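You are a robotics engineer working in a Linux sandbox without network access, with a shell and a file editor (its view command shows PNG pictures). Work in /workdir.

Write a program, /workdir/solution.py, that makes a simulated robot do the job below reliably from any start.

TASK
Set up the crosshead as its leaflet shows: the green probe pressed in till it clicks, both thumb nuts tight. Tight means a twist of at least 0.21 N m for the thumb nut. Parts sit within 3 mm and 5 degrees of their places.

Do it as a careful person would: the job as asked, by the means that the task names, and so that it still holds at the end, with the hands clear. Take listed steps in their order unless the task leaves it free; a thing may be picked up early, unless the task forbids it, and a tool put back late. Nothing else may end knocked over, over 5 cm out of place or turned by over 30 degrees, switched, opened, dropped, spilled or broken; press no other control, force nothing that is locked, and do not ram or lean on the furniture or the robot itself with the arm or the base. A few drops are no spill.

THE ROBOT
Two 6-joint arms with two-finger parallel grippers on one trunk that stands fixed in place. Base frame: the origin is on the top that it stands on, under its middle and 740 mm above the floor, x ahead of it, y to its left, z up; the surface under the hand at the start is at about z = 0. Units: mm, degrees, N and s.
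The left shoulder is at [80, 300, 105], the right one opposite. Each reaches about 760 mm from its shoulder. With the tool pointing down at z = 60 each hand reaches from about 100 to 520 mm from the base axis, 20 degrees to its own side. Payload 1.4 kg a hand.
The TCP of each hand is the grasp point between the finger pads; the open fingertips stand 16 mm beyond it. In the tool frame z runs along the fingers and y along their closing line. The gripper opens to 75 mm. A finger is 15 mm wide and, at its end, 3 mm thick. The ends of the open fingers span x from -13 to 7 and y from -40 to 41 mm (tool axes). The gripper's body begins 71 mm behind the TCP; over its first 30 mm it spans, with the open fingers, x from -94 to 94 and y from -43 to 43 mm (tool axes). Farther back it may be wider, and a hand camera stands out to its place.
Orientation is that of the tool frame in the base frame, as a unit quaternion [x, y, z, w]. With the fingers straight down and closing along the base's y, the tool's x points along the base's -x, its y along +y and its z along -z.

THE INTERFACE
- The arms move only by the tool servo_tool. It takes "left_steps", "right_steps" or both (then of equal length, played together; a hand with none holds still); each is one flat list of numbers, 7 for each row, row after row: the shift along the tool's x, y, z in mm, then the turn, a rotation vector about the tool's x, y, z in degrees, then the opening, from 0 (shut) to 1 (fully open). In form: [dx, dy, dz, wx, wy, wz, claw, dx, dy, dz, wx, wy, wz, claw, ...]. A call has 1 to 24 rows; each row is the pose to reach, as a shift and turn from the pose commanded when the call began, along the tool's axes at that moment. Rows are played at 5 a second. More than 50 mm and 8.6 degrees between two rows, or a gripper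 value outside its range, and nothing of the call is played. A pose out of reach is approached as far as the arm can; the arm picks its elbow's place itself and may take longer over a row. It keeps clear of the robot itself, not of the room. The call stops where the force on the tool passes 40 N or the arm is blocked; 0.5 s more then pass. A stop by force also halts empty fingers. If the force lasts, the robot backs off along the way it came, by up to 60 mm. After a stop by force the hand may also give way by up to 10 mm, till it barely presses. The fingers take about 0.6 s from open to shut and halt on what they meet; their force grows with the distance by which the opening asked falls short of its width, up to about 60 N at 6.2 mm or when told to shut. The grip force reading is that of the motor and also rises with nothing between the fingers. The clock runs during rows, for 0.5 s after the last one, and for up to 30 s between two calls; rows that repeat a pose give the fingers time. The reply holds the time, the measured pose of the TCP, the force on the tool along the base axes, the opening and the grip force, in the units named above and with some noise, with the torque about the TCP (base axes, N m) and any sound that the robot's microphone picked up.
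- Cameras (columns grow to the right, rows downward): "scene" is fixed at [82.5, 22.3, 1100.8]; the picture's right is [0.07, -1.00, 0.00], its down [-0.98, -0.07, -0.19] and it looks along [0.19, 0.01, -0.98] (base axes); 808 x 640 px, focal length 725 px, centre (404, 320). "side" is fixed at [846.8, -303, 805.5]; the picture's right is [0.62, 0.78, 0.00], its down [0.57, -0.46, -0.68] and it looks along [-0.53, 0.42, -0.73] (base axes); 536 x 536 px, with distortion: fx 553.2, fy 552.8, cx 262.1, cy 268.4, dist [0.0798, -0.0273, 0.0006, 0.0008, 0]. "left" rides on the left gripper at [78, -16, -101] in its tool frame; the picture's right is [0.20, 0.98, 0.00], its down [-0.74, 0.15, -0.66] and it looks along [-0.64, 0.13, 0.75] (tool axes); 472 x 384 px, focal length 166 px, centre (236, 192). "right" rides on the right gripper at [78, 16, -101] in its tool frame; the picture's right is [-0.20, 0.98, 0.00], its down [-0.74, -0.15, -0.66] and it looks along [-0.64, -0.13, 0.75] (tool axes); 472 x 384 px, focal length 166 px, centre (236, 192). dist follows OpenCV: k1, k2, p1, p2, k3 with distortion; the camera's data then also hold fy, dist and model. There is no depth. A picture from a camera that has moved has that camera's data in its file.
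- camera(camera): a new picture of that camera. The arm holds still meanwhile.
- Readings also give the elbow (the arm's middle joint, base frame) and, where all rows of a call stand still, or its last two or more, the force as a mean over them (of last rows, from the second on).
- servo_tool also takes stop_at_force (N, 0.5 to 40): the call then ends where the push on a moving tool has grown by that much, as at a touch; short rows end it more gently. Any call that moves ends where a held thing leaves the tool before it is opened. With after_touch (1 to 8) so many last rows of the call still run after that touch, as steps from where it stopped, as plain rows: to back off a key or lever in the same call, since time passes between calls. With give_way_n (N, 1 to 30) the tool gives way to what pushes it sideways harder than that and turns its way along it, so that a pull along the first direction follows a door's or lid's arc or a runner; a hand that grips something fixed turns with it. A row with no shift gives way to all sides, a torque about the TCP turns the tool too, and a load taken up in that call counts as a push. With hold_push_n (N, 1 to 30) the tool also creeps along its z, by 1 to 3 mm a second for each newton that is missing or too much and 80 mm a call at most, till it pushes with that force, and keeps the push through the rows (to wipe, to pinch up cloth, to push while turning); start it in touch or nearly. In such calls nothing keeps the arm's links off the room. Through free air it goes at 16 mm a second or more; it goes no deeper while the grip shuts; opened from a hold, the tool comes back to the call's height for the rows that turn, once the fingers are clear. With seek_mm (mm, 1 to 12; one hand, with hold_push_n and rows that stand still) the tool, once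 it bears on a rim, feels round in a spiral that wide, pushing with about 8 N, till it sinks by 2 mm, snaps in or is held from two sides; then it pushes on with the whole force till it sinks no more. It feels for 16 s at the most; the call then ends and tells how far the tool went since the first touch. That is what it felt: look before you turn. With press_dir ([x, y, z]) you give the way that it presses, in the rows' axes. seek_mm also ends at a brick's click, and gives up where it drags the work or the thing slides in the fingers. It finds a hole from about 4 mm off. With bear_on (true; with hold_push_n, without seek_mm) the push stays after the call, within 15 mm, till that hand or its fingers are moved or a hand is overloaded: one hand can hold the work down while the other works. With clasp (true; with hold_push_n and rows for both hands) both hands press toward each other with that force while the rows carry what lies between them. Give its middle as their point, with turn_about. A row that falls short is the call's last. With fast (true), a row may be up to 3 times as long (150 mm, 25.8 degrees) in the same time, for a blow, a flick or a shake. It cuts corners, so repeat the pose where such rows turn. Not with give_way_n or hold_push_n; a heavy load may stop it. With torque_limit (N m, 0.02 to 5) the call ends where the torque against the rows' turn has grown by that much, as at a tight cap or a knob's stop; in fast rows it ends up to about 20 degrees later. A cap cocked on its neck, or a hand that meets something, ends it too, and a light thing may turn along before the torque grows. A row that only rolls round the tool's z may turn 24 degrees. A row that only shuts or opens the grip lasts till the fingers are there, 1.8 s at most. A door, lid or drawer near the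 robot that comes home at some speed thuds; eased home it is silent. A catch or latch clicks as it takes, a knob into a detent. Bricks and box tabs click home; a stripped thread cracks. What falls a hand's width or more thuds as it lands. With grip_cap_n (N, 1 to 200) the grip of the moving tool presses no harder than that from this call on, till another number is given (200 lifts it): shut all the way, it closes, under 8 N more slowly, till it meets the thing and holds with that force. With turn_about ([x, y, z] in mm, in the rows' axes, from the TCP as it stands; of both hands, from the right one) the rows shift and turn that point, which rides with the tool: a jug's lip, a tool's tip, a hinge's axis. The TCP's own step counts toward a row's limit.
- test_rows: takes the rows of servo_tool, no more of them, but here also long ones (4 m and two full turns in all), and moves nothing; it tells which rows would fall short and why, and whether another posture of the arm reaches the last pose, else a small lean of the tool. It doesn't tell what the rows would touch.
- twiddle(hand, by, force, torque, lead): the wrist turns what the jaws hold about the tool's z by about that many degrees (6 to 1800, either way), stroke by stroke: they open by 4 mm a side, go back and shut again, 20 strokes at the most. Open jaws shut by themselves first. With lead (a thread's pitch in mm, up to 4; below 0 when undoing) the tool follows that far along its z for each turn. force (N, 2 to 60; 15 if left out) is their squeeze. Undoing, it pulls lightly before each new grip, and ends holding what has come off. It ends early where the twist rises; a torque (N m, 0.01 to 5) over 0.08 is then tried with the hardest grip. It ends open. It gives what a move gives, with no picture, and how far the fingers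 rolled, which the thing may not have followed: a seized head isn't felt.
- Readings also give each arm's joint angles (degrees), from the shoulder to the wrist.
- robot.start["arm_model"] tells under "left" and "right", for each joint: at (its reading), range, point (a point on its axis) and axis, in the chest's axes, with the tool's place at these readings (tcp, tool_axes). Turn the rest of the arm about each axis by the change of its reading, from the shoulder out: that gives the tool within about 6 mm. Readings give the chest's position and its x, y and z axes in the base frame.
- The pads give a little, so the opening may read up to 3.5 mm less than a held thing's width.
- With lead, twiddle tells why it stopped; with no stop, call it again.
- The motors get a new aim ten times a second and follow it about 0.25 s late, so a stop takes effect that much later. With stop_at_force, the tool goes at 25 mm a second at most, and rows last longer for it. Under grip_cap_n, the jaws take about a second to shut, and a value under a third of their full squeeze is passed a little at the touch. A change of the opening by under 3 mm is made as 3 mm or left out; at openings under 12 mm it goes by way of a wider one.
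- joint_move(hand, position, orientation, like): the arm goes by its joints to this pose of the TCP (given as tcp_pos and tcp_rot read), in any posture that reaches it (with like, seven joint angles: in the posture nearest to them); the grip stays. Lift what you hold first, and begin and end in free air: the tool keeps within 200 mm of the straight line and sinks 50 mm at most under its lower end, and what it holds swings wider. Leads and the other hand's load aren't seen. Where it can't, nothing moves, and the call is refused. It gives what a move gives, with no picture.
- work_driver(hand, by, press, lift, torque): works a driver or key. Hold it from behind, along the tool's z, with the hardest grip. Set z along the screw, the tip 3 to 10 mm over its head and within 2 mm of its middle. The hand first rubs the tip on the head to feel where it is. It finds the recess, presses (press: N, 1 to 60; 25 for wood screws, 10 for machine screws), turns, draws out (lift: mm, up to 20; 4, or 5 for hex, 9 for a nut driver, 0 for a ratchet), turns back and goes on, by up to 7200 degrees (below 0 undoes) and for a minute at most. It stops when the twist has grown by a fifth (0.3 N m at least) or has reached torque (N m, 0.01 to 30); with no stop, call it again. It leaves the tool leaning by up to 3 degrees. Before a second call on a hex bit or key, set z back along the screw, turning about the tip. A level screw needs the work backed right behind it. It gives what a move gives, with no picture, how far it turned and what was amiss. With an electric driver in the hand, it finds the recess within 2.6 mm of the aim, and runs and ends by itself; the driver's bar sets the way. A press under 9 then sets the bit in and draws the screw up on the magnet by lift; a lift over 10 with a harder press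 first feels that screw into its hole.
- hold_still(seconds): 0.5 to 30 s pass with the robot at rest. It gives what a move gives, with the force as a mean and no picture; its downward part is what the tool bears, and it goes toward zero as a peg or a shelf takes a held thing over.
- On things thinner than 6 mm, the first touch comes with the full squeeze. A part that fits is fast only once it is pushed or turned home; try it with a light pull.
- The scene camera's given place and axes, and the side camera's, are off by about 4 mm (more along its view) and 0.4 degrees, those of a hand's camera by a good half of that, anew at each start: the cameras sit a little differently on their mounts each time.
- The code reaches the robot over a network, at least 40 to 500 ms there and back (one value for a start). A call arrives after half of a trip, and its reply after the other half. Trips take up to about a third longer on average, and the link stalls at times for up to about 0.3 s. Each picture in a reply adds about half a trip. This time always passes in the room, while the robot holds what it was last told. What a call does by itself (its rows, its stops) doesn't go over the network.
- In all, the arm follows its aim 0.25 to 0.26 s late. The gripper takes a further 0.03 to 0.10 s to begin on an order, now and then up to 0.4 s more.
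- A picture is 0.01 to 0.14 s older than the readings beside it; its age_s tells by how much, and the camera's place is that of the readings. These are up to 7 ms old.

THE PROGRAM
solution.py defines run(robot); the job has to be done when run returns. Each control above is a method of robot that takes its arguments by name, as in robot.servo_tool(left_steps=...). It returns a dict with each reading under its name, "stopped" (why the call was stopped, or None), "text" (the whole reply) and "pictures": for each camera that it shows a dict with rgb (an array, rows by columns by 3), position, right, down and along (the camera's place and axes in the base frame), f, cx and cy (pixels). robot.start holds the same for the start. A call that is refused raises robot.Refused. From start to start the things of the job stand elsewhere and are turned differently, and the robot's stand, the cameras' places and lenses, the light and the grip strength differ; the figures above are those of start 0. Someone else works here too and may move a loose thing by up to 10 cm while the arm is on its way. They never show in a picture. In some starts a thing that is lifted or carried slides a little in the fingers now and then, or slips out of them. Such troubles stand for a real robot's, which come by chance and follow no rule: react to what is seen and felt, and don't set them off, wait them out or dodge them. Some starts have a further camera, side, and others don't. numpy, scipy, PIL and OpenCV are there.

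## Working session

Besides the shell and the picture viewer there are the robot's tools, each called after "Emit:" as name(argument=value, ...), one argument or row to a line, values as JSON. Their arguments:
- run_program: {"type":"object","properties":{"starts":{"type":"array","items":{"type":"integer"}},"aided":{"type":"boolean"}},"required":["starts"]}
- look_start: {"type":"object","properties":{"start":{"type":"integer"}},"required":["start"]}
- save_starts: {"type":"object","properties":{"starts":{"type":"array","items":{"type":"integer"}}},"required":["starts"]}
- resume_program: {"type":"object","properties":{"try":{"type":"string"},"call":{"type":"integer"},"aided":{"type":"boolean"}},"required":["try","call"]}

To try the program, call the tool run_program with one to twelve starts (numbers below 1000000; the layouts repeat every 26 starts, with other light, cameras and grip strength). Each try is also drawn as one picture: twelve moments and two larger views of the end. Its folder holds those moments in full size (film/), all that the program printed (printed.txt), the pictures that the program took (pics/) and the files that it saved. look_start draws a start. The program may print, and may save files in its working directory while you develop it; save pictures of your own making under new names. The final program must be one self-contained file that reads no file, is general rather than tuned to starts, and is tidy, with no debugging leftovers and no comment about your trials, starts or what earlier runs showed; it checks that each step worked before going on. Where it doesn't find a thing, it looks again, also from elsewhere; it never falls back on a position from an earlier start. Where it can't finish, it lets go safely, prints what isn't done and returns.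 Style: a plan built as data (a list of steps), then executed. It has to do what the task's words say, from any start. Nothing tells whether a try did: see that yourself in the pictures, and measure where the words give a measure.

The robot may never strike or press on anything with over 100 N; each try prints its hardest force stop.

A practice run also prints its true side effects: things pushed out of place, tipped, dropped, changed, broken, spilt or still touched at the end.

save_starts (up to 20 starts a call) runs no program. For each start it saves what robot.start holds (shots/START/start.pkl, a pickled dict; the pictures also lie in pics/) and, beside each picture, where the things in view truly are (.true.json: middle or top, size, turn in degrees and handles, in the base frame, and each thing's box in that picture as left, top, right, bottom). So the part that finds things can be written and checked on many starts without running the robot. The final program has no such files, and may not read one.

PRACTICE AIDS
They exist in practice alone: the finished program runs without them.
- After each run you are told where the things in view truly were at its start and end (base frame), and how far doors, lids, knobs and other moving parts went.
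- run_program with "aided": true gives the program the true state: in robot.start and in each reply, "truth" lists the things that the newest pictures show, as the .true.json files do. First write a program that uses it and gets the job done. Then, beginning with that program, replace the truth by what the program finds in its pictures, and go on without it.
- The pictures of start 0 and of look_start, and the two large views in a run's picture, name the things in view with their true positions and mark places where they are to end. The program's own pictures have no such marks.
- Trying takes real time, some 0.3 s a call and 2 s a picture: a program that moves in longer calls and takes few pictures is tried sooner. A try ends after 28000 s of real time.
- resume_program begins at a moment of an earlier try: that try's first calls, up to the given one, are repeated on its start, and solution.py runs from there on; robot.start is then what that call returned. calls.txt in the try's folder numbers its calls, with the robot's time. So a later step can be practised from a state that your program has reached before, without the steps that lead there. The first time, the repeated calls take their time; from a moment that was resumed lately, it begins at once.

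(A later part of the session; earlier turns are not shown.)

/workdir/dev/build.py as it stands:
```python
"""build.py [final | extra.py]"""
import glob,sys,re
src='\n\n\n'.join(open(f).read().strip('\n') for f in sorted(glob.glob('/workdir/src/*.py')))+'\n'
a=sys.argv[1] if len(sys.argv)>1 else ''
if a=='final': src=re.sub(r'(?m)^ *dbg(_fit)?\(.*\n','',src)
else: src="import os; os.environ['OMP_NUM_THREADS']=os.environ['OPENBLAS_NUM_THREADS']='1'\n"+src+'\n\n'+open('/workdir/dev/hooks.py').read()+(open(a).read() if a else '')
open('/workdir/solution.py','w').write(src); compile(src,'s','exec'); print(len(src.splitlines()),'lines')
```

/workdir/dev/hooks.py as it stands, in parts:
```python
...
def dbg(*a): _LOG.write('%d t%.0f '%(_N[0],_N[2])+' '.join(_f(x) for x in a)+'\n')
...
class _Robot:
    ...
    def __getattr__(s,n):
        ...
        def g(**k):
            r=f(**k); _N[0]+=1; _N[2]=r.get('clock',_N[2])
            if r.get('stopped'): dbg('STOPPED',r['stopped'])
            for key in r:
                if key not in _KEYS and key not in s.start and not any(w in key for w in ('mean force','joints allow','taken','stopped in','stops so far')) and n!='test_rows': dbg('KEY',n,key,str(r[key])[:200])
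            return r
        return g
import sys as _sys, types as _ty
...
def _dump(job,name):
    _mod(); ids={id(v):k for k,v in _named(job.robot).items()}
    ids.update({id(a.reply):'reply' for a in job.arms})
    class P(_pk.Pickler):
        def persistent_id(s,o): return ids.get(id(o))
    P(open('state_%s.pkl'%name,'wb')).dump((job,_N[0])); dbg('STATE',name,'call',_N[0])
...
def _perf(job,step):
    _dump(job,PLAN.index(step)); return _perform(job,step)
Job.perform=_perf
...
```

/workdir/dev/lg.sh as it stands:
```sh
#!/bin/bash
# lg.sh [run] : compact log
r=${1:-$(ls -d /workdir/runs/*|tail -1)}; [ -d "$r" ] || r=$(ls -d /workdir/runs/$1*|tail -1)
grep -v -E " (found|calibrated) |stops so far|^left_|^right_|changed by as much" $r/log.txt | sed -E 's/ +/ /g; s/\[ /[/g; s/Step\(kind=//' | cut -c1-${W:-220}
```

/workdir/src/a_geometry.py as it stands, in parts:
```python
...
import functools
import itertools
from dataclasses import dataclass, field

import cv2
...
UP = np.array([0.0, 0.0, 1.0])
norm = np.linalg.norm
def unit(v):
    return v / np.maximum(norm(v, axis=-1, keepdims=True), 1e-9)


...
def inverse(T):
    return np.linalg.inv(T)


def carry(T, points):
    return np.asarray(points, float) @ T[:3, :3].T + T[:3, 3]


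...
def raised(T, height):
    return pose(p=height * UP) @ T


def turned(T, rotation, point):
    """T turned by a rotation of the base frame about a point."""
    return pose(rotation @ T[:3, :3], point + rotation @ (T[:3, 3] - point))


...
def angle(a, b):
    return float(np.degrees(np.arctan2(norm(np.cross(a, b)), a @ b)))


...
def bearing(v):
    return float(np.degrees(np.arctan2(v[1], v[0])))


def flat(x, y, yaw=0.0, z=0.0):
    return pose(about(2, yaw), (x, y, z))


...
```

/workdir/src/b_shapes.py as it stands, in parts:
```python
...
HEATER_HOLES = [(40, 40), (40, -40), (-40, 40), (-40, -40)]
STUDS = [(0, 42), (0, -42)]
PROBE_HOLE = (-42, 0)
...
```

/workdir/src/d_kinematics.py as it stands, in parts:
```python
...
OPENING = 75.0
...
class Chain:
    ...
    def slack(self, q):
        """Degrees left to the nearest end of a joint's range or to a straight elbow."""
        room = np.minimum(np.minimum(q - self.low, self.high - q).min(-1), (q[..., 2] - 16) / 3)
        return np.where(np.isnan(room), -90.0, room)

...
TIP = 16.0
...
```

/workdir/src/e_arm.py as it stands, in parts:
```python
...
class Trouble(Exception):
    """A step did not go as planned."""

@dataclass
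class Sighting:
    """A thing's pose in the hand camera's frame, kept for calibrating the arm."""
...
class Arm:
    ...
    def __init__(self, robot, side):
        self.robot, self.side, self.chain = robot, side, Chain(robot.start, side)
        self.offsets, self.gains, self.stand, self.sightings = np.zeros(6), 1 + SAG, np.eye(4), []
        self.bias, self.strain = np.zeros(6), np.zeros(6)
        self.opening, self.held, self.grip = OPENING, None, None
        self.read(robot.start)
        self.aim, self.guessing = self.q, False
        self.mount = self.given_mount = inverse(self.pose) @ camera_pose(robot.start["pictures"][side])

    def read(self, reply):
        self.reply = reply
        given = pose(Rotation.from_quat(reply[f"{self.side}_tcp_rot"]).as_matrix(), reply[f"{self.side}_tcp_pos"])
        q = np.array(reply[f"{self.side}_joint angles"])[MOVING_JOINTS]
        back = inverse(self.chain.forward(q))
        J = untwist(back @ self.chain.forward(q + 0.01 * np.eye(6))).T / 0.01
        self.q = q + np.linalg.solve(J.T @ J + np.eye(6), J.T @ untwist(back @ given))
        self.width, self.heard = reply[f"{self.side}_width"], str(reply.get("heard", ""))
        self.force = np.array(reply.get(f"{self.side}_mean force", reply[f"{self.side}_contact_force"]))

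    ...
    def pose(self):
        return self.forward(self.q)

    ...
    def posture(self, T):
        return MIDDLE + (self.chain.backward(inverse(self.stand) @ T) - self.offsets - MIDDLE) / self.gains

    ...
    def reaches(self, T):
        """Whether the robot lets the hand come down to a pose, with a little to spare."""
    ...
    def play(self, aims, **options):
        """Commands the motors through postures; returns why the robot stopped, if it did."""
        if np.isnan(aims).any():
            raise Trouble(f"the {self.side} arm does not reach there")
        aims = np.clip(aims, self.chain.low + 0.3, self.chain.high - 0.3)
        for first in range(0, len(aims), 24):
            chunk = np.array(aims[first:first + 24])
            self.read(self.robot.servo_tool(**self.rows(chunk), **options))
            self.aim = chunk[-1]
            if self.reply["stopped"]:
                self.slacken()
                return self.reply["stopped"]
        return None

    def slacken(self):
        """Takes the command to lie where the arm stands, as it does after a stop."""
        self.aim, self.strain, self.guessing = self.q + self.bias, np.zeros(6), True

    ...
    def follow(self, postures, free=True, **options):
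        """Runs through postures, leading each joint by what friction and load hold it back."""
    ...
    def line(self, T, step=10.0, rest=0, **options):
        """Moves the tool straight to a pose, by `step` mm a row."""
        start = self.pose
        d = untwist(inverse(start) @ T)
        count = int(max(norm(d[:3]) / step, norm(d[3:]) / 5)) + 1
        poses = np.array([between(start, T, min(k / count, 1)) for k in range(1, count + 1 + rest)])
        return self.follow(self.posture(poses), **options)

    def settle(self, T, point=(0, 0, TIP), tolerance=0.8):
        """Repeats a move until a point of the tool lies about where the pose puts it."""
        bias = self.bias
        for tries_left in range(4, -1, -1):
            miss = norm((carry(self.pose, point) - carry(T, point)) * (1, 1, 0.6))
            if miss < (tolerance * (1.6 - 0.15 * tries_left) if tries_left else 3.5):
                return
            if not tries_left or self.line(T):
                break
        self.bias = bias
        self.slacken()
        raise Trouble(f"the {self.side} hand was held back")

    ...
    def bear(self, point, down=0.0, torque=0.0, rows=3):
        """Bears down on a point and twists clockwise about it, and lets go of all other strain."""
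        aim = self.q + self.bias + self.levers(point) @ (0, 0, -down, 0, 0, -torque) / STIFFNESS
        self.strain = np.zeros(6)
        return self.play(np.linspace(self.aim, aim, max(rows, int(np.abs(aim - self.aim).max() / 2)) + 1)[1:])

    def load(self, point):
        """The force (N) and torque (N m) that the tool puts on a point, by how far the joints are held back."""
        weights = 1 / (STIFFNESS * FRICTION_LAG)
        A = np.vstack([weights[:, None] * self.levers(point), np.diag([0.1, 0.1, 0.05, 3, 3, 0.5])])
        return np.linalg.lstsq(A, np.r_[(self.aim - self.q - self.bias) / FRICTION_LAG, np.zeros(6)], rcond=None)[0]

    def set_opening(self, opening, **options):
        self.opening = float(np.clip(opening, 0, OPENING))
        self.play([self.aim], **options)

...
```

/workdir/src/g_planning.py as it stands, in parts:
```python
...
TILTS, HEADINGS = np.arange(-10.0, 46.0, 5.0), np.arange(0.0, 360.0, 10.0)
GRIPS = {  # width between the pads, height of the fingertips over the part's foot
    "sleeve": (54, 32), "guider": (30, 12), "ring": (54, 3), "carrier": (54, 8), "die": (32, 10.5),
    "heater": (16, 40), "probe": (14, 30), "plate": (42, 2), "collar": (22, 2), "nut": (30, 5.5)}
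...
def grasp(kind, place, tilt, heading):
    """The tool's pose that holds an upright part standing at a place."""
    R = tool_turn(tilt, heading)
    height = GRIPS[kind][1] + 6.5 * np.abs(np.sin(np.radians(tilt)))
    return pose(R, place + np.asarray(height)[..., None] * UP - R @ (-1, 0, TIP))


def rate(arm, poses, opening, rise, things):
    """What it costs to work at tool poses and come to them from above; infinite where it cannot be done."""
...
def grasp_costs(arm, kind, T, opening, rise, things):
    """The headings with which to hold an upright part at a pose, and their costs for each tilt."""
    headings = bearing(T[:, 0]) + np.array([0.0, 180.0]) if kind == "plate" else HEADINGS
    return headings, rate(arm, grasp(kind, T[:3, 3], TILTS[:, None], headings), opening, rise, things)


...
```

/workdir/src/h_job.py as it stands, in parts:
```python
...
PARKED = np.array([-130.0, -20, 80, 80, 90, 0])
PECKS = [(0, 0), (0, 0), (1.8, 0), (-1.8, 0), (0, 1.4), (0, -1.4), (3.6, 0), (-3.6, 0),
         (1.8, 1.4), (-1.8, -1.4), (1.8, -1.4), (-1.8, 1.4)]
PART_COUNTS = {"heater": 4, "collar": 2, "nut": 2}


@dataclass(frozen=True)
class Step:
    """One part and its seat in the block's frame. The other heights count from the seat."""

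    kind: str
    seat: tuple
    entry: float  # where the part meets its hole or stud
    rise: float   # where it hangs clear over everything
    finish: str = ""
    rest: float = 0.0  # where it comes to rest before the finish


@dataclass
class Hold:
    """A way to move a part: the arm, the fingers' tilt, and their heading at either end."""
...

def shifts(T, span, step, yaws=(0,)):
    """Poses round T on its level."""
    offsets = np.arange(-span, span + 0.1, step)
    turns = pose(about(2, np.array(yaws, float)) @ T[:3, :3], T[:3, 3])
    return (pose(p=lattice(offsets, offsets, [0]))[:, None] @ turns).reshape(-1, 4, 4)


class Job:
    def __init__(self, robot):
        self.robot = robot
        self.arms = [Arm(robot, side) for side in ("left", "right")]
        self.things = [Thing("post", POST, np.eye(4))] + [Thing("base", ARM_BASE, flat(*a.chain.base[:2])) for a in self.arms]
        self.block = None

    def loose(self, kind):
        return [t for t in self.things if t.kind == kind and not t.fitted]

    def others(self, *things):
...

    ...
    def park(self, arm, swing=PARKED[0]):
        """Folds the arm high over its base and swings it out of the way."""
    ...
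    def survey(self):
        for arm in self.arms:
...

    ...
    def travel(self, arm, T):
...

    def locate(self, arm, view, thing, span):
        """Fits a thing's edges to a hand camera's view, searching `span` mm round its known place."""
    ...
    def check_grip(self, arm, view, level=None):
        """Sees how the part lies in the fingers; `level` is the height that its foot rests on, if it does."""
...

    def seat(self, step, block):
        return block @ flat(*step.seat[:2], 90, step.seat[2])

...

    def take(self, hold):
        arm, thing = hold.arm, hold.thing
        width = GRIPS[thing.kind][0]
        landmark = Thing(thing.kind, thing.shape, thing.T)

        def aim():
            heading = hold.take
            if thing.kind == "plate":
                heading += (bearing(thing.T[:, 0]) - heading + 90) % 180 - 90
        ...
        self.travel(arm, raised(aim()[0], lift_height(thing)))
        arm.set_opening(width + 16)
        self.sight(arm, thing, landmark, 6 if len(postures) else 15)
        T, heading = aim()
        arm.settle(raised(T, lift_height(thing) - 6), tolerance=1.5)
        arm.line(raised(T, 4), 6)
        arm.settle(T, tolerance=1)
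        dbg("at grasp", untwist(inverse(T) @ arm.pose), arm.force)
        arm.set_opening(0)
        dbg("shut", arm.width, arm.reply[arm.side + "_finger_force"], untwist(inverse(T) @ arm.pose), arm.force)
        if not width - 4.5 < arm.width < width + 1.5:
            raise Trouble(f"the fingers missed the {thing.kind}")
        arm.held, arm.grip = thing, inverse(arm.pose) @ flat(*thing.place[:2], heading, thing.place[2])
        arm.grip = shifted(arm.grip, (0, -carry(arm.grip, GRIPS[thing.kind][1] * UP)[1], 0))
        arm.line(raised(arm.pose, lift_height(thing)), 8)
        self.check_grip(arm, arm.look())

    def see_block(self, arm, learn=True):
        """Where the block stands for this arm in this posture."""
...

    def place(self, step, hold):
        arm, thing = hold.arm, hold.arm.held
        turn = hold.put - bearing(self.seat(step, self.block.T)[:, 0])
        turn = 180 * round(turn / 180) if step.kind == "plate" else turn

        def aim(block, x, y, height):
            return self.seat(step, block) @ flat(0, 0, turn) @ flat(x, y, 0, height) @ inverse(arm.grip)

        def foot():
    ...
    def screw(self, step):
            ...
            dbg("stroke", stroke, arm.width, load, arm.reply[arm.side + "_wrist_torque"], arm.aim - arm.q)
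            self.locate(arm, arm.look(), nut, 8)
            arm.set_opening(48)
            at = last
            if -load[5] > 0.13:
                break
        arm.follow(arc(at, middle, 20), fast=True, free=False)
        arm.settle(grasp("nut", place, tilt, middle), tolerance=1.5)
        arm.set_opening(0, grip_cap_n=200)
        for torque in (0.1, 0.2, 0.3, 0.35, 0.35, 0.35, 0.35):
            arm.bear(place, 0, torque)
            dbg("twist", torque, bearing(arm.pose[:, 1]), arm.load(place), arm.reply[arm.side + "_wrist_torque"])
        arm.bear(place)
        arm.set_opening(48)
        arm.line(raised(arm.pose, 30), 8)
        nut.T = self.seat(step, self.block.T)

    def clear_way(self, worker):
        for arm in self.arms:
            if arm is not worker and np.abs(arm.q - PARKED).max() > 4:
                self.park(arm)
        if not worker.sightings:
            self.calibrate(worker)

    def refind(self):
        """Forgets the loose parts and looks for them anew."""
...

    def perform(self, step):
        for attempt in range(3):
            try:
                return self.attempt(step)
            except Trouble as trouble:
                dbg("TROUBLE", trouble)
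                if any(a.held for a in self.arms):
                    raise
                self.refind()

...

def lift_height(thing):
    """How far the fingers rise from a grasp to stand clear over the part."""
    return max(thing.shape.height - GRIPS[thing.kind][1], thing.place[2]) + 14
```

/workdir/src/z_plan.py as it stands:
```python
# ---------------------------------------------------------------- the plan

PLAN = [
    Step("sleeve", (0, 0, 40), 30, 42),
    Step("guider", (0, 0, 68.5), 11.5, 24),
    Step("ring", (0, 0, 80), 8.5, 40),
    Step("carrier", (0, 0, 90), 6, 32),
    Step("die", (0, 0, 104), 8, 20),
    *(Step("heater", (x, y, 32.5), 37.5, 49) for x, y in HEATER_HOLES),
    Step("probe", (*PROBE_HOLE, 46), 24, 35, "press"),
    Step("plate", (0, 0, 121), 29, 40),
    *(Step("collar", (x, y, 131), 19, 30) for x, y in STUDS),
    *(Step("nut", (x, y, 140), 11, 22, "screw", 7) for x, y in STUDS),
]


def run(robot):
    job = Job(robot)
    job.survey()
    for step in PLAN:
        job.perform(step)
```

View /workdir/runs/024_start0/film.png

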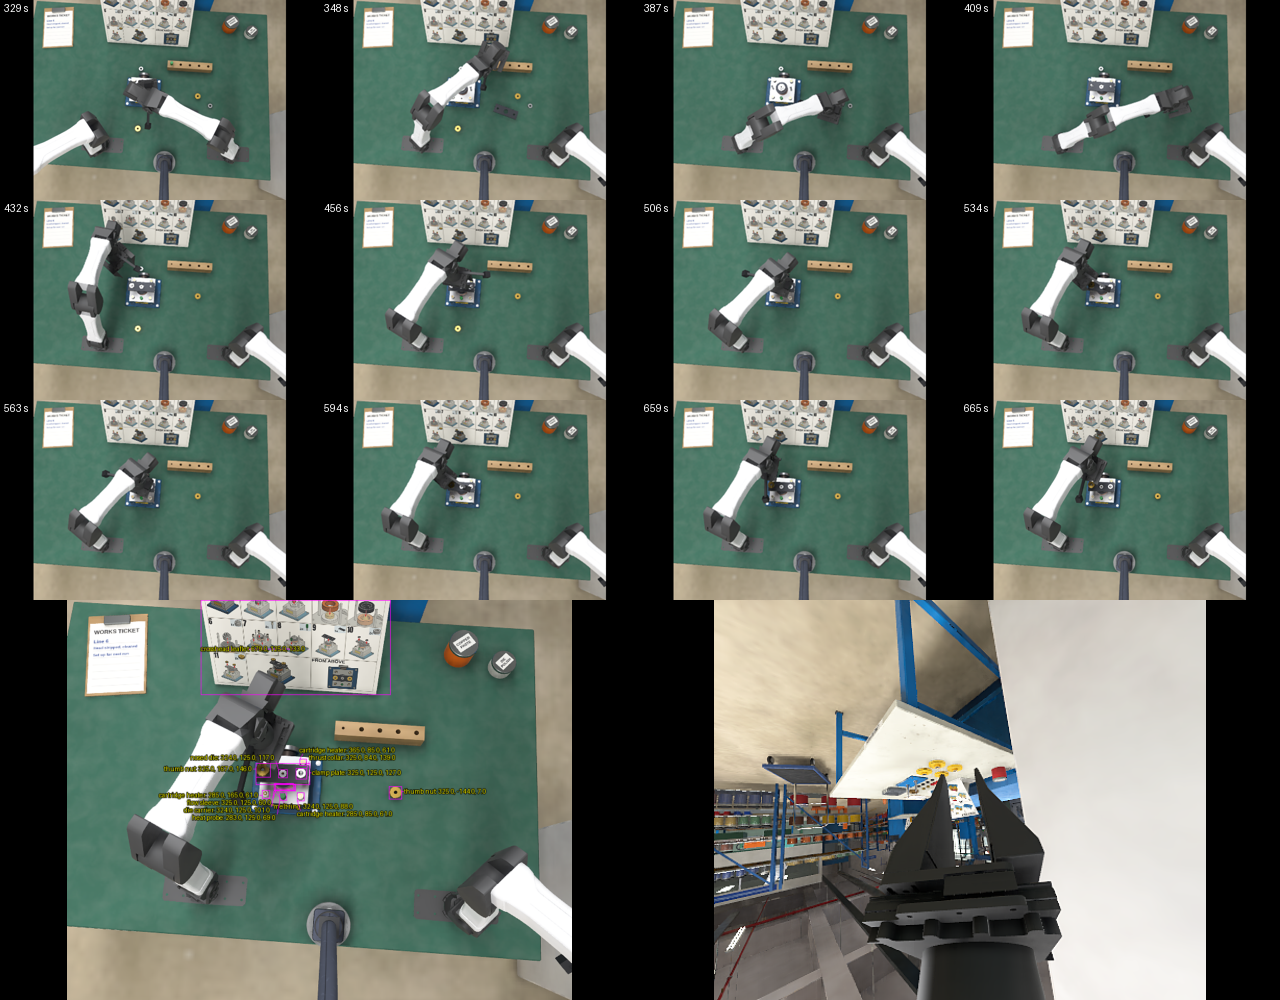

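```bash
cd /workdir
python - <<'E'
import re
p='src/h_job.py'; s=open(p).read()
a=s.index('@dataclass(frozen=True)\nclass Step'); b=s.index('@dataclass\nclass Hold')
s=s[:a]+'''@dataclass(frozen=True)
class Seat:
    """Where a part belongs in the block's frame. The other heights count from there."""

    kind: str
    place: tuple
    entry: float       # where the part meets its hole or stud
    rise: float        # where it hangs clear over everything
    rest: float = 0.0  # where it comes to rest before it is pressed or screwed home


'''+s[b:]
s=s.replace('PART_COUNTS = {','PITCH = 1.25\nTIGHT = 0.42  # N m, twice the least that is asked\nPART_COUNTS = {')
s=s.replace("        self.block = None\n","        self.block, self.seated, self.turned, self.drag = None, {}, {}, {}\n")
a=s.index('    def seat(self, step, block):'); b=s.index('    def take(self, hold):')
s=s[:a]+'''    def frame(self, seat, block=None):
        return (self.block.T if block is None else block) @ flat(*seat.place[:2], 90, seat.place[2])

    def choose(self, seat):
        """The best way to bring one of the loose parts to a seat."""
        width, goal, options = GRIPS[seat.kind][0], self.frame(seat), []
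        for arm in self.arms:
            put = grasp_costs(arm, seat.kind, goal, width + 8, seat.rise, self.things)
            for thing in self.loose(seat.kind):
                take = grasp_costs(arm, seat.kind, thing.T, min(width + 16, OPENING), lift_height(thing), self.others(thing))
                options.append((arm, thing, take, put))
        for _ in range(60 * bool(options)):
            totals = np.array([take[1].min(1) + put[1].min(1) + np.abs(TILTS - 10) / 10 for _, _, take, put in options])
            k, i = np.unravel_index(totals.argmin(), totals.shape)
            if np.isinf(totals[k, i]):
                break
            arm, thing, take, put = options[k]
            chosen = []
            for (headings, costs), T in ((take, thing.T), (put, goal)):
                j = costs[i].argmin()
                if arm.reaches(grasp(seat.kind, T[:3, 3], TILTS[i], headings[j])):
                    chosen.append(headings[j])
                else:
                    costs[i, j] = np.inf
            if len(chosen) == 2:
                return Hold(totals[k, i], arm, thing, TILTS[i], *chosen)
        raise Trouble(f"no way to take the {seat.kind}")

'''+s[b:]
s=s.replace("        arm.set_opening(0)\n","        arm.set_opening(0, grip_cap_n=200)\n")
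a=s.index('    def place(self, step, hold):'); b=s.index('    def clear_way(')
s=s[:a]+'''    def insert(self, seat, hold):
        """Brings the held part over its seat, finds the way in by light touches, and lowers it."""
        arm = hold.arm
        turn = hold.put - bearing(self.frame(seat)[:, 0])
        turn = flat(0, 0, 180 * round(turn / 180) if seat.kind == "plate" else turn)
        block = self.block.T

        def aim(x, y, height):
            return self.frame(seat, block) @ turn @ flat(x, y, 0, height) @ inverse(arm.grip)

        def foot():
            return carry(inverse(self.frame(seat, block) @ turn), arm.foot)

        self.travel(arm, aim(0, 0, seat.rise))
        view, block = self.see_block(arm)
        self.check_grip(arm, view)
        arm.line(aim(0, 0, seat.entry + 4), 4)
        view, block = self.see_block(arm, learn=False)
        inside = seat.entry - min(3, (seat.entry - seat.rest) / 3)
        for touch, (x, y) in enumerate(PECKS):
            if touch:
                arm.line(aim(*foot()[:2], seat.entry + 5), free=False)
                arm.line(aim(x, y, seat.entry + 5))
            arm.settle(aim(x, y, seat.entry + 2.5), arm.grip[:3, 3])
            dbg("above", x, y, foot() - seat.entry * UP)
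            arm.line(aim(x, y, seat.entry - (2.5 if touch else 4.5)), 2, free=False)
            dbg("peck", foot() - seat.entry * UP, arm.load(arm.foot))
            if foot()[2] > seat.entry - 3:
                arm.bear(arm.foot, 4)
                dbg("leant", foot() - seat.entry * UP, arm.load(arm.foot))
            if foot()[2] < inside:
                break
            view, block = self.see_block(arm, learn=False)
            self.check_grip(arm, view, self.frame(seat, block)[2, 3] + seat.entry)
            dbg("slid", foot() - seat.entry * UP)
        else:
            raise Trouble(f"the {seat.kind} does not go in")
        arm.line(aim(*foot()[:2], seat.rest - 3), 4, free=False)
        dbg("down", foot(), arm.load(arm.foot))
        for force in (5, 10):
            if foot()[2] > seat.rest + 1:
                arm.bear(arm.foot, force)
                dbg("borne", force, foot(), arm.load(arm.foot), arm.force)
        if seat.kind == "probe":
            self.press_home(arm)
        arm.bear(arm.foot, 1)
        dbg("seat", seat.kind, foot())

    def press_home(self, arm):
        point = arm.foot
        for force in (8, 12, 16, 20, 24, 28, 31, 34, 37, 37):
            if arm.sounds & {"snap", "click"}:
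                return
            arm.bear(point, force)
            dbg("pressed", force, arm.foot - point, arm.load(point), arm.force)
        if not arm.sounds & {"snap", "click"}:
            raise Trouble("the probe does not click")

    def fit(self, seat):
        """Takes a part and sets it in its seat."""
        hold = self.choose(seat)
        if not hold.arm.sightings:
            self.clear_way(hold.arm)
            hold = self.choose(seat)
        arm, thing = hold.arm, hold.thing
        dbg("hold", seat.kind, seat.place, arm.side, hold.cost, hold.tilt, hold.take, hold.put)
        self.clear_way(arm)
        self.take(hold)
        arm.sounds.clear()
        self.insert(seat, hold)
        thing.T, thing.fitted = self.frame(seat) @ flat(0, 0, 0, seat.rest * (seat.kind == "nut")), True
        self.seated[seat] = thing
        arm.held = None
        arm.set_opening(GRIPS[seat.kind][0] + 8)
        arm.line(raised(arm.pose, seat.rise - seat.rest + 5), 8)
        view, block = self.see_block(arm, learn=False)
        fit = self.locate(arm, view, thing, 4)
        dbg("verified", seat.kind, fit.agreement, fit.count, carry(inverse(self.frame(seat, block)), fit.T[:3, 3]))

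    # ------------------------------------------------------------ turning the nuts

    def strokes(self, seat):
        """The arm, the tilt and the headings, clockwise, of the longest stroke that turns a nut."""
        place, found = self.frame(seat)[:3, 3] - NUT_GRIP * UP, []
        for arm in self.arms:
            headings = bearing(place - arm.chain.base) + np.arange(110, -111, -5.0)
            costs = rate(arm, grasp("nut", place, TILTS[:, None], headings), 46, 4, self.others(self.seated[seat]))
            for tilt, row in zip(TILTS, costs):
                for able, run in itertools.groupby(zip(row < 12, headings), key=lambda pair: pair[0]):
                    run = [heading for _, heading in run]
                    found += [(min(5 * len(run), 165) - 2 * abs(tilt), arm, tilt, run)] * int(able)
        if not found:
            raise Trouble("no way to turn the nut")
        _, arm, tilt, run = max(found, key=lambda f: f[0])
        spare = max(len(run) - 33, 0) // 2
        return arm, tilt, run[spare], run[-1 - spare]

    def straddle(self, seat):
        """Sets open fingers round a nut."""
        arm, tilt, first, last = self.strokes(seat)
        dbg("strokes", arm.side, tilt, first, last)
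        self.clear_way(arm)
        arm.opening = 46
        above = raised(grasp("nut", self.frame(seat)[:3, 3], tilt + np.arange(0, 25, 5.0), (first + last) / 2), 23)
        self.travel(arm, above[np.argmax(arm.chain.slack(arm.posture(above)) > 3)])
        place = self.frame(seat, self.see_block(arm)[1])[:3, 3] - NUT_GRIP * UP
        wrench = Wrench(arm, place, tilt, first, last)
        arm.line(grasp("nut", place, tilt, wrench.heading), 6)
        return wrench

    def run_down(self, seat):
        """Screws a nut down till it almost touches, so that the plate stays level."""
        wrench, twists = self.straddle(seat), []
        needed = (seat.rest - 0.5) / PITCH * 360
        while (left := needed - self.turned.get(seat, 0)) > 5:
            wrench.regrip(20)
            self.turned[seat] = self.turned.get(seat, 0) + wrench.turn(left, 14)
            twists.append(wrench.twist)
            dbg("stroke", self.turned[seat], wrench.arm.width, wrench.arm.load(wrench.place), wrench.arm.reply[wrench.arm.side + "_wrist_torque"])
        self.drag[seat] = float(np.median(twists))
        self.seated[seat].T = self.frame(seat)
        wrench.leave()
        view, block = self.see_block(wrench.arm, learn=False)
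        fit = self.locate(wrench.arm, view, self.seated[seat], 4)
        dbg("verified", "run down", fit.agreement, fit.count, carry(inverse(self.frame(seat, block)), fit.T[:3, 3]))

    def tighten(self, seat):
        """Turns a nut on till it holds the full twist without giving way."""
        wrench, drag = self.straddle(seat), self.drag[seat]
        for _ in range(12):
            wrench.regrip(28)
            while wrench.turn(30, 8) and wrench.twist < drag + 0.11:
                dbg("snug", wrench.heading, wrench.twist, wrench.arm.reply[wrench.arm.side + "_wrist_torque"])
            dbg("snug", wrench.heading, wrench.twist, wrench.arm.reply[wrench.arm.side + "_wrist_torque"])
            if wrench.twist >= drag + 0.11 and wrench.holds(TIGHT + min(drag, 0.2)):
                return wrench.leave()
        raise Trouble("the nut does not come tight")

    # ------------------------------------------------------------ running the plan

'''+s[b:]
a=s.index('    def perform(self, step):'); b=s.index('def lift_height(')
s=s[:a]+'''    def recover(self):
        for arm in self.arms:
            if arm.held and arm.width > GRIPS[arm.held.kind][0] - 6:
                raise Trouble("holding")
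            arm.held = None
            if np.abs(arm.q - PARKED).max() > 4:
                arm.set_opening(arm.width + 14)
                arm.withdraw(40)
        self.refind()

    def perform(self, step):
        action, seat = step
        for _ in range(4):
            try:
                return action(self, seat)
            except Trouble as trouble:
                dbg("TROUBLE", trouble)
                self.recover()
        raise Trouble("given up")


'''+s[b:]
a=s.index('def shifts(')
s=s[:a]+'''class Wrench:
    """A hand that stands over a nut and turns it in strokes about the upright, between two headings."""

    def __init__(self, arm, place, tilt, first, last):
        self.arm, self.place, self.tilt, self.first, self.last = arm, place, tilt, first, last
        self.heading = (first + last) / 2

    @property
    def twist(self):
        return -self.arm.load(self.place)[5]

    def swing(self, heading, pace):
        headings = np.linspace(self.heading, heading, int(abs(heading - self.heading) / pace) + 2)[1:]
        self.heading = heading
        if self.arm.follow(self.arm.posture(grasp("nut", self.place, self.tilt, headings)), free=False, fast=True):
            raise Trouble("the hand slid off the nut")

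    def regrip(self, force):
        """Lets go, swings back to the stroke's beginning and grips with a force."""
        self.arm.set_opening(46)
        self.swing(self.first, 22)
        self.arm.settle(grasp("nut", self.place, self.tilt, self.first), tolerance=1.5)
        self.arm.set_opening(0, grip_cap_n=force)
        if not 25 < self.arm.width < 32:
            raise Trouble("the fingers missed the nut")

    def turn(self, degrees, pace):
        """Turns clockwise as far as asked or as the stroke goes; returns how far."""
        degrees = min(degrees, self.heading - self.last)
        if degrees > 0:
            self.swing(self.heading - degrees, pace)
        return degrees

    def holds(self, torque):
        """Whether the nut comes to stand under a twist."""
        self.regrip(200)
        still = 0
        for _ in range(25):
            before = self.arm.pose
            if self.arm.bear(self.place, 0, torque, rows=2):
                raise Trouble("the hand slid off the nut")
            gave = angle(before[:3, 1], self.arm.pose[:3, 1])
            self.heading -= gave
            dbg("twist", torque, gave, self.arm.width, self.arm.load(self.place), self.arm.reply[self.arm.side + "_wrist_torque"])
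            still = still + 1 if gave < 0.35 and self.twist > 0.85 * torque else 0
            if still == 2 or self.heading < self.last:
                break
        self.arm.bear(self.place)
        return still == 2

    def leave(self):
        self.arm.set_opening(46)
        self.swing((self.first + self.last) / 2, 22)
        self.arm.withdraw(30)


'''+s[a:]
s=s.replace('PITCH = 1.25\n','PITCH, NUT_GRIP = 1.25, 7.0  # the studs\' thread; how much lower than for carrying a nut is gripped\n')
open(p,'w').write(s)

p='src/e_arm.py'; s=open(p).read()
s=s.replace('''        self.width, self.heard = reply[f"{self.side}_width"], str(reply.get("heard", ""))
''','''        self.width = reply[f"{self.side}_width"]
        self.sounds |= set(re.findall("[a-z]+", str(reply.get("heard", ""))))
''')
s=s.replace("self.opening, self.held, self.grip = OPENING, None, None","self.opening, self.held, self.grip, self.sounds = OPENING, None, None, set()")
s=s.replace('''    def settle(self''','''    def withdraw(self, height):
        """Raises the fingertips straight up, leaning the hand outward as far as the joints need it."""
        tip = carry(self.pose, TIP * UP)
        across = unit(np.cross(tip - self.chain.base, UP))
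        leans = Rotation.from_rotvec(np.arange(0, 31, 2.0)[:, None] * across, degrees=True).as_matrix()
        poses = np.array([raised(turned(self.pose, R, tip), height) for R in leans])
        able = self.chain.slack(self.posture(poses)) > min(2.5, self.chain.slack(self.q) - 0.5)
        if able.any():
            self.line(poses[able.argmax()], 8)
        elif height > 12:
            self.withdraw(height - 10)

    def settle(self''')
s=s.replace('''            if self.reply["stopped"]:
                self.slacken()
''','''            if self.reply["stopped"]:
                self.slacken()
                if self.held and "left the tool" in self.reply["stopped"]:
                    kind, self.held = self.held.kind, None
                    raise Trouble(f"the {kind} slipped out of the fingers")
''')
open(p,'w').write(s)
p='src/a_geometry.py'; s=open(p).read()
s=s.replace("import itertools\n","import itertools\nimport re\n"); open(p,'w').write(s)
p='src/h_job.py'; s=open(p).read()
s=s.replace("        arm.line(raised(arm.pose, seat.rise - seat.rest + 5), 8)\n","        arm.withdraw(seat.rise - seat.rest + 5)\n"); open(p,'w').write(s)

open('src/z_plan.py','w').write('''# ---------------------------------------------------------------- the plan

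NUTS = [Seat("nut", (x, y, 140), 10.5, 22, 7) for x, y in STUDS]
PLAN = [
    (Job.fit, Seat("sleeve", (0, 0, 40), 30, 42)),
    (Job.fit, Seat("guider", (0, 0, 68.5), 11.5, 24)),
    (Job.fit, Seat("ring", (0, 0, 80), 8.5, 40)),
    (Job.fit, Seat("carrier", (0, 0, 90), 6, 32)),
    (Job.fit, Seat("die", (0, 0, 104), 8, 20)),
    *((Job.fit, Seat("heater", (x, y, 32.5), 37.5, 49)) for x, y in HEATER_HOLES),
    (Job.fit, Seat("probe", (*PROBE_HOLE, 46), 24, 35, 9)),
    (Job.fit, Seat("plate", (0, 0, 121), 29, 40)),
    *((Job.fit, Seat("collar", (x, y, 131), 19, 30)) for x, y in STUDS),
    *((action, nut) for nut in NUTS for action in (Job.fit, Job.run_down)),
    *((Job.tighten, nut) for nut in (NUTS[1], NUTS[0], NUTS[1])),
]


def run(robot):
    job = Job(robot)
    job.survey()
    for step in PLAN:
        job.perform(step)
    for arm in job.arms:
        job.park(arm)
''')
p='dev/hooks.py'; s=open(p).read()
s=s.replace("    _dump(job,PLAN.index(step)); return","    _dump(job,[i for i,x in enumerate(PLAN) if x is step][0]); return")
s=s.replace("            return r\n","""            if 'truth' in r and r.get('pictures'):
                for t in r['truth']:
                    old=[o for o in _TR.setdefault(t['name'],[]) if norm(np.subtract(o[:3],t['centre']))<2.5 and abs(o[3]-t['tilt'])<3]
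                    if not old:
                        _TR[t['name']].append([*t['centre'],t['tilt']])
                        if _N[0]>3: dbg('TRUTH',t['name'],np.array(t['centre']),t['tilt'])
            return r
""").replace("_KEYS={","_TR={}\n_KEYS={")
open(p,'w').write(s)
E
python dev/build.py
```

```text
1603 lines
```

Emit:
run_program(
  starts=[1,2,3,4],
  aided=true,
)

```text
start 1: the program ran to its end; ended at 127 s after 67 calls; force stops 0; side effects: xh tip is still touched; picture: runs/025_start1/film.png
truly, at the start (base frame, mm): flow sleeve middle [488.0, 87.0, 20.0], turned 98.0 degrees; brass guider middle [169.0, 221.0, 22.0], turned 98.0 degrees; melt ring middle [482.0, 192.0, 8.0], turned 86.0 degrees; die carrier middle [404.0, 273.0, 11.0], turned -112.0 degrees; nosed die middle [452.0, 419.0, 13.0], turned 93.0 degrees; clamp plate middle [370.0, -29.0, 5.0], turned 26.0 degrees; thrust collar middle [209.0, -64.0, 5.0], turned 8.0 degrees; thrust collar middle [329.0, -263.0, 5.0], turned -31.0 degrees; cartridge heater middle [318.0, -167.0, 29.0], turned 149.0 degrees; cartridge heater middle [501.0, -10.0, 29.0], turned 106.0 degrees; cartridge heater middle [540.0, -47.0, 29.0], turned -94.0 degrees; cartridge heater middle [372.0, -157.0, 29.0], turned -88.0 degrees; thumb nut middle [151.0, 105.0, 7.0], turned -90.0 degrees; thumb nut middle [210.0, -119.0, 7.0], turned -153.0 degrees; heat probe middle [470.0, -5.0, 45.0], turned -90.0 degrees; crosshead leaflet middle [675.0, 164.0, 133.0], turned -91.0 degrees
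truly, at the end (base frame, mm): flow sleeve middle [325.0, 125.0, 60.0], turned 58.0 degrees; brass guider middle [167.0, 212.0, 67.0], turned 99.0 degrees; melt ring middle [482.0, 192.0, 8.0], turned 86.0 degrees; die carrier middle [404.0, 273.0, 11.0], turned -112.0 degrees; nosed die middle [452.0, 419.0, 13.0], turned 93.0 degrees; clamp plate middle [370.0, -29.0, 5.0], turned 26.0 degrees; thrust collar middle [209.0, -64.0, 5.0], turned 8.0 degrees; thrust collar middle [329.0, -263.0, 5.0], turned -31.0 degrees; cartridge heater middle [318.0, -167.0, 29.0], turned 149.0 degrees; cartridge heater middle [501.0, -10.0, 29.0], turned 106.0 degrees; cartridge heater middle [540.0, -47.0, 29.0], turned -94.0 degrees; cartridge heater middle [372.0, -157.0, 29.0], turned -88.0 degrees; thumb nut middle [151.0, 105.0, 7.0], turned -90.0 degrees; thumb nut middle [210.0, -119.0, 7.0], turned -153.0 degrees; heat probe middle [470.0, -5.0, 45.0], turned -90.0 degrees
ile "solution.py", line 1591, in _perf
    _dump(job,[i for i,x in enumerate(PLAN) if x is step][0]); return _perform(job,step)
                                                                      ~~~~~~~~^^^^^^^^^^
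  File "solution.py", line 1502, in perform
    self.recover()
    ~~~~~~~~~~~~^^
  File "solution.py", line 1488, in recover
    raise Trouble("holding")
<run_path>.Trouble: holding

start 2: the program ran to its end; ended at 439 s after 319 calls; force stops 0; side effects: none; picture: runs/025_start2/film.png
truly, at the start (base frame, mm): flow sleeve middle [362.0, 373.0, 20.0], turned 159.0 degrees; brass guider middle [363.0, 286.0, 22.0], turned -138.0 degrees; melt ring middle [194.0, 58.0, 8.0], turned 44.0 degrees; die carrier middle [205.0, 326.0, 11.0], turned 148.0 degrees; nosed die middle [535.0, 462.0, 13.0], turned 108.0 degrees; clamp plate middle [289.0, -123.0, 5.0], turned -60.0 degrees; thrust collar middle [184.0, 239.0, 5.0], turned -128.0 degrees; thrust collar middle [354.0, -240.0, 5.0], turned -92.0 degrees; cartridge heater middle [478.0, 157.0, 29.0], turned 68.0 degrees; cartridge heater middle [88.0, -59.0, 29.0], turned -16.0 degrees; cartridge heater middle [509.0, 102.0, 29.0], turned 97.0 degrees; cartridge heater middle [521.0, 52.0, 29.0], turned 78.0 degrees; thumb nut middle [387.0, -94.0, 7.0], turned 106.0 degrees; thumb nut middle [400.0, 14.0, 7.0], turned -133.0 degrees; heat probe middle [470.0, -5.0, 45.0], turned -90.0 degrees; die polish tin middle [680.0, -405.0, 18.0], turned -42.0 degrees
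truly, at the end (base frame, mm): flow sleeve middle [325.0, 125.0, 60.0], turned 70.0 degrees; brass guider middle [325.0, 125.0, 90.0], turned 132.0 degrees; melt ring middle [325.0, 124.0, 88.0], turned 55.0 degrees; die carrier middle [324.0, 124.0, 101.0], turned 178.0 degrees; nosed die middle [324.0, 125.0, 117.0], turned 27.0 degrees; clamp plate middle [324.0, 125.0, 126.0], turned -90.0 degrees; thrust collar middle [184.0, 239.0, 5.0], turned -128.0 degrees; thrust collar middle [354.0, -240.0, 5.0], turned -92.0 degrees; cartridge heater middle [365.0, 85.0, 61.0], turned 68.0 degrees; cartridge heater middle [365.0, 165.0, 61.0], turned 5.0 degrees; cartridge heater middle [285.0, 165.0, 61.0], turned 117.0 degrees; cartridge heater middle [285.0, 85.0, 61.0], turned 117.0 degrees; thumb nut middle [387.0, -94.0, 7.0], turned 106.0 degrees; thumb nut middle [400.0, 14.0, 7.0], turned -133.0 degrees; heat probe middle [283.0, 125.0, 69.0], turned -70.0 degrees; crosshead leaflet middle [679.0, 125.0, 133.0], turned -90.0 degrees

  File "solution.py", line 1481, in refind
    self.park(arm)
    ~~~~~~~~~^^^^^
  File "solution.py", line 1124, in park
    arm.sweep([*route(arm, folded, self.others(arm.held)), parked])
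                ~~~~~^^^^^^^^^^^^^^^^^^^^^^^^^^^^^^^^^^^^
  File "solution.py", line 1002, in route
    raise Trouble(f"no clear way for the {arm.side} arm")
<run_path>.Trouble: no clear way for the right arm

start 3: the program ran to its end; ended at 610 s after 439 calls; force stops 0; side effects: none; picture: runs/025_start3/film.png
truly, at the start (base frame, mm): flow sleeve middle [476.0, 120.0, 20.0], turned -141.0 degrees; brass guider middle [125.0, 124.0, 22.0], turned -120.0 degrees; melt ring middle [389.0, 280.0, 8.0], turned -161.0 degrees; die carrier middle [264.0, 191.0, 11.0], turned 127.0 degrees; nosed die middle [506.0, 236.0, 13.0], turned -118.0 degrees; clamp plate middle [219.0, -38.0, 5.0], turned -60.0 degrees; thrust collar middle [170.0, 194.0, 5.0], turned -111.0 degrees; thrust collar middle [368.0, -284.0, 5.0], turned 52.0 degrees; cartridge heater middle [352.0, -139.0, 29.0], turned 85.0 degrees; cartridge heater middle [466.0, 17.0, 29.0], turned 101.0 degrees; cartridge heater middle [284.0, -131.0, 29.0], turned 120.0 degrees; cartridge heater middle [257.0, -307.0, 29.0], turned -175.0 degrees; thumb nut middle [602.0, -228.0, 7.0], turned -10.0 degrees; thumb nut middle [372.0, -61.0, 7.0], turned 26.0 degrees; heat probe middle [470.0, -55.0, 45.0], turned -90.0 degrees; copper paste tin middle [710.0, -345.0, 30.0], turned -52.0 degrees
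truly, at the end (base frame, mm): flow sleeve middle [325.0, 75.0, 60.0], turned 169.0 degrees; brass guider middle [325.0, 75.0, 90.0], turned -169.0 degrees; melt ring middle [325.0, 75.0, 88.0], turned 129.0 degrees; die carrier middle [325.0, 75.0, 101.0], turned 128.0 degrees; nosed die middle [325.0, 76.0, 117.0], turned -168.0 degrees; clamp plate middle [325.0, 76.0, 126.0], turned -90.0 degrees; thrust collar middle [325.0, 32.0, 136.0], turned -142.0 degrees; thrust collar middle [324.0, 118.0, 136.0], turned 113.0 degrees; cartridge heater middle [365.0, 35.0, 61.0], turned 175.0 degrees; cartridge heater middle [285.0, 115.0, 61.0], turned 160.0 degrees; cartridge heater middle [365.0, 115.0, 61.0], turned 121.0 degrees; cartridge heater middle [285.0, 35.0, 61.0], turned -135.0 degrees; thumb nut middle [602.0, -228.0, 7.0], turned -10.0 degrees; thumb nut middle [378.0, 194.0, 7.0], turned 158.0 degrees; heat probe middle [283.0, 75.0, 69.0], turned -121.0 degrees
"solution.py", line 1533, in run
    job.perform(step)
    ~~~~~~~~~~~^^^^^^
  File "solution.py", line 1591, in _perf
    _dump(job,[i for i,x in enumerate(PLAN) if x is step][0]); return _perform(job,step)
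                                                                      ~~~~~~~~^^^^^^^^^^
  File "solution.py", line 1503, in perform
    raise Trouble("given up")
<run_path>.Trouble: given up

start 4: the program ran to its end; ended at 124 s after 93 calls; force stops 0; side effects: xh tip is still touched; picture: runs/025_start4/film.png
truly, at the start (base frame, mm): flow sleeve middle [173.0, -169.0, 20.0], turned 45.0 degrees; brass guider middle [466.0, 116.0, 22.0], turned -100.0 degrees; melt ring middle [464.0, -92.0, 8.0], turned 154.0 degrees; die carrier middle [248.0, 129.0, 11.0], turned -57.0 degrees; nosed die middle [139.0, -50.0, 13.0], turned 78.0 degrees; clamp plate middle [488.0, -562.0, 5.0], turned -147.0 degrees; thrust collar middle [361.0, -53.0, 5.0], turned 89.0 degrees; thrust collar middle [313.0, -321.0, 5.0], turned -44.0 degrees; cartridge heater middle [170.0, -255.0, 29.0], turned -1.0 degrees; cartridge heater middle [353.0, -353.0, 29.0], turned 2.0 degrees; cartridge heater middle [542.0, -228.0, 29.0], turned -32.0 degrees; cartridge heater middle [261.0, -372.0, 29.0], turned 33.0 degrees; thumb nut middle [480.0, -208.0, 7.0], turned 173.0 degrees; thumb nut middle [524.0, -364.0, 7.0], turned 151.0 degrees; heat probe middle [470.0, -305.0, 45.0], turned -90.0 degrees; tooling clipboard middle [650.0, 305.0, 6.0], turned -83.0 degrees
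truly, at the end (base frame, mm): flow sleeve middle [325.0, -175.0, 60.0], turned 102.0 degrees; brass guider middle [325.0, -174.0, 95.0], turned -60.0 degrees; melt ring middle [464.0, -92.0, 8.0], turned 154.0 degrees; die carrier middle [248.0, 129.0, 11.0], turned -57.0 degrees; nosed die middle [139.0, -50.0, 13.0], turned 78.0 degrees; clamp plate middle [488.0, -562.0, 5.0], turned -147.0 degrees; thrust collar middle [361.0, -53.0, 5.0], turned 89.0 degrees; thrust collar middle [313.0, -321.0, 5.0], turned -44.0 degrees; cartridge heater middle [170.0, -255.0, 29.0], turned -1.0 degrees; cartridge heater middle [353.0, -353.0, 29.0], turned 2.0 degrees; cartridge heater middle [542.0, -228.0, 29.0], turned -32.0 degrees; cartridge heater middle [261.0, -372.0, 29.0], turned 33.0 degrees; thumb nut middle [480.0, -208.0, 7.0], turned 173.0 degrees; thumb nut middle [524.0, -364.0, 7.0], turned 151.0 degrees; heat probe middle [470.0, -305.0, 45.0], turned -90.0 degrees; crosshead leaflet middle [675.0, -166.0, 133.0], turned -90.0 degrees
ile "solution.py", line 1591, in _perf
    _dump(job,[i for i,x in enumerate(PLAN) if x is step][0]); return _perform(job,step)
                                                                      ~~~~~~~~^^^^^^^^^^
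  File "solution.py", line 1502, in perform
    self.recover()
    ~~~~~~~~~~~~^^
  File "solution.py", line 1488, in recover
    raise Trouble("holding")
<run_path>.Trouble: holding
```

```bash
cd /workdir; for s in 1 4; do echo == $s; W=170 dev/lg.sh 025_start$s | grep -v -E "locate|anchor|^ |STATE" | tail -$((s==1?12:45)); done
```

```text
== 1
67 t127 KEY servo_tool the right forearm leant on something, up to 4 N 
67 t127 swept right [77.5 39.94 62.56 50.81 90.89 3.55] [-24.81 -3.91 -3.97 9.43 -21.54 -39.9 ] [-159.15 90.46 -45.23] True
67 t127 TROUBLE the right arm fell short: None
67 t127 Traceback (most recent call last):
<run_path>.Trouble: the right arm fell short: None

During handling of the above exception, another exception occurred:

Traceback (most recent call last):
<run_path>.Trouble: holding

67 t127 END real 125
== 4
44 t73 TRUTH tooling clipboard [650. 305. 6.] 0
44 t73 sighted guider [473.05 124.32 -2.61] [470.28 122.88 -0. ] 0.86
45 t75 swept right [45.92 56.57 33.11 56.42 87.7 -4.13] [-0.16 0.44 -0.13 0.59 -0.22 -0.18] [3.35 0.01 3.54] False
47 t76 sighted guider [471.74 122.71 0.26] [472.09 122.9 -0. ] 0.85
52 t82 at grasp [-0.25 0.44 -0.36 0.16 -0.17 0.07] [1.8 2.2 -0.3]
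53 t84 shut 28.70 50.00 [0.79 0.91 -1.06 0.04 0.18 0.3 ] [-0.76 -0.73 -0.25]
55 t86 TRUTH brass guider [465. 113. 65.] 1
55 t86 #18 grip guider agree 0.82 n 130 [0.86 -0.96 0.89 0.15 0.11 -0. ]
56 t89 swept right [15.33 -4.32 109.73 62.97 61.28 -72.38] [-0.29 -0.88 0.36 -0.27 -0.65 -0.65] [0.57 -0.75 -0.13] True
57 t89 TRUTH brass guider [324. -180. 114.] 1
57 t89 #21 grip guider agree 0.87 n 66 [0.17 0.09 -0.04 -0.03 0.01 0. ]
59 t91 TRUTH brass guider [325. -181. 107.] 0
63 t95 above 0 0 [-1.14 -0.16 2.51]
64 t96 peck [0.75 -1.45 -1.09] [-0.41 0.18 -3.66 0.2 -0.23 -0.08]
65 t98 leant [0.44 -1.04 -1.16] [0.26 -0.62 -4.19 0.2 0.05 -0.01]
66 t98 TRUTH brass guider [326. -180. 102.] 0
66 t98 #24 grip guider agree 0.88 n 63 [-0.27 -0.18 -0. -0. -0.05 -0. ]
66 t98 slid [-1.92 -1.85 0.01]
69 t101 above 0 0 [0.25 -0.36 2.26]
70 t102 peck [0.34 -1.53 -1.03] [-0.42 -0.56 -2. 0.29 -0.15 -0.03]
71 t104 leant [0.67 -1.55 -1.92] [0.31 -0.03 -3.09 -0.08 0.12 0.02]
72 t104 TRUTH brass guider [325. -176. 99.] 0
72 t104 #26 grip guider agree 0.84 n 61 [-0.39 -0.18 -0. 0.02 0.01 0. ]
72 t104 slid [-1.9 -0.53 -0. ]
75 t107 above 1.80 0 [2.31 -0.62 1.95]
76 t108 peck [2.03 -0.44 0.2 ] [0.23 1.3 -2.28 -0.16 -0.01 -0.08]
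77 t109 leant [-0.1 0.46 -2.86] [-0.28 -0.07 -2.6 0.04 -0.03 -0.03]
78 t109 TRUTH brass guider [325. -175. 96.] 1
78 t109 #28 grip guider agree 0.63 n 68 [-0.84 -0.48 -0. 0.06 -0.11 0. ]
78 t109 slid [-7.14 0.3 -0.33]
84 t115 above -1.80 0 [-3.32 -0.1 3.53]
85 t117 peck [-3.27 0.16 3.13] [-1.23 2.29 -6.1 0. -0.56 -0.23]
86 t118 leant [-5.54 0.51 -2.39] [-1.48 0.32 -1.3 -0.08 -0.3 -0.18]
87 t118 #30 grip guider agree 0.55 n 57 [0.8 -0.45 0. 0.11 0.14 0. ]
87 t118 slid [-8.53 0.4 -0.02]
93 t124 TROUBLE the right hand was held back
93 t124 Traceback (most recent call last):
<run_path>.Trouble: the right hand was held back

During handling of the above exception, another exception occurred:

Traceback (most recent call last):
<run_path>.Trouble: holding

93 t124 END real 155
```

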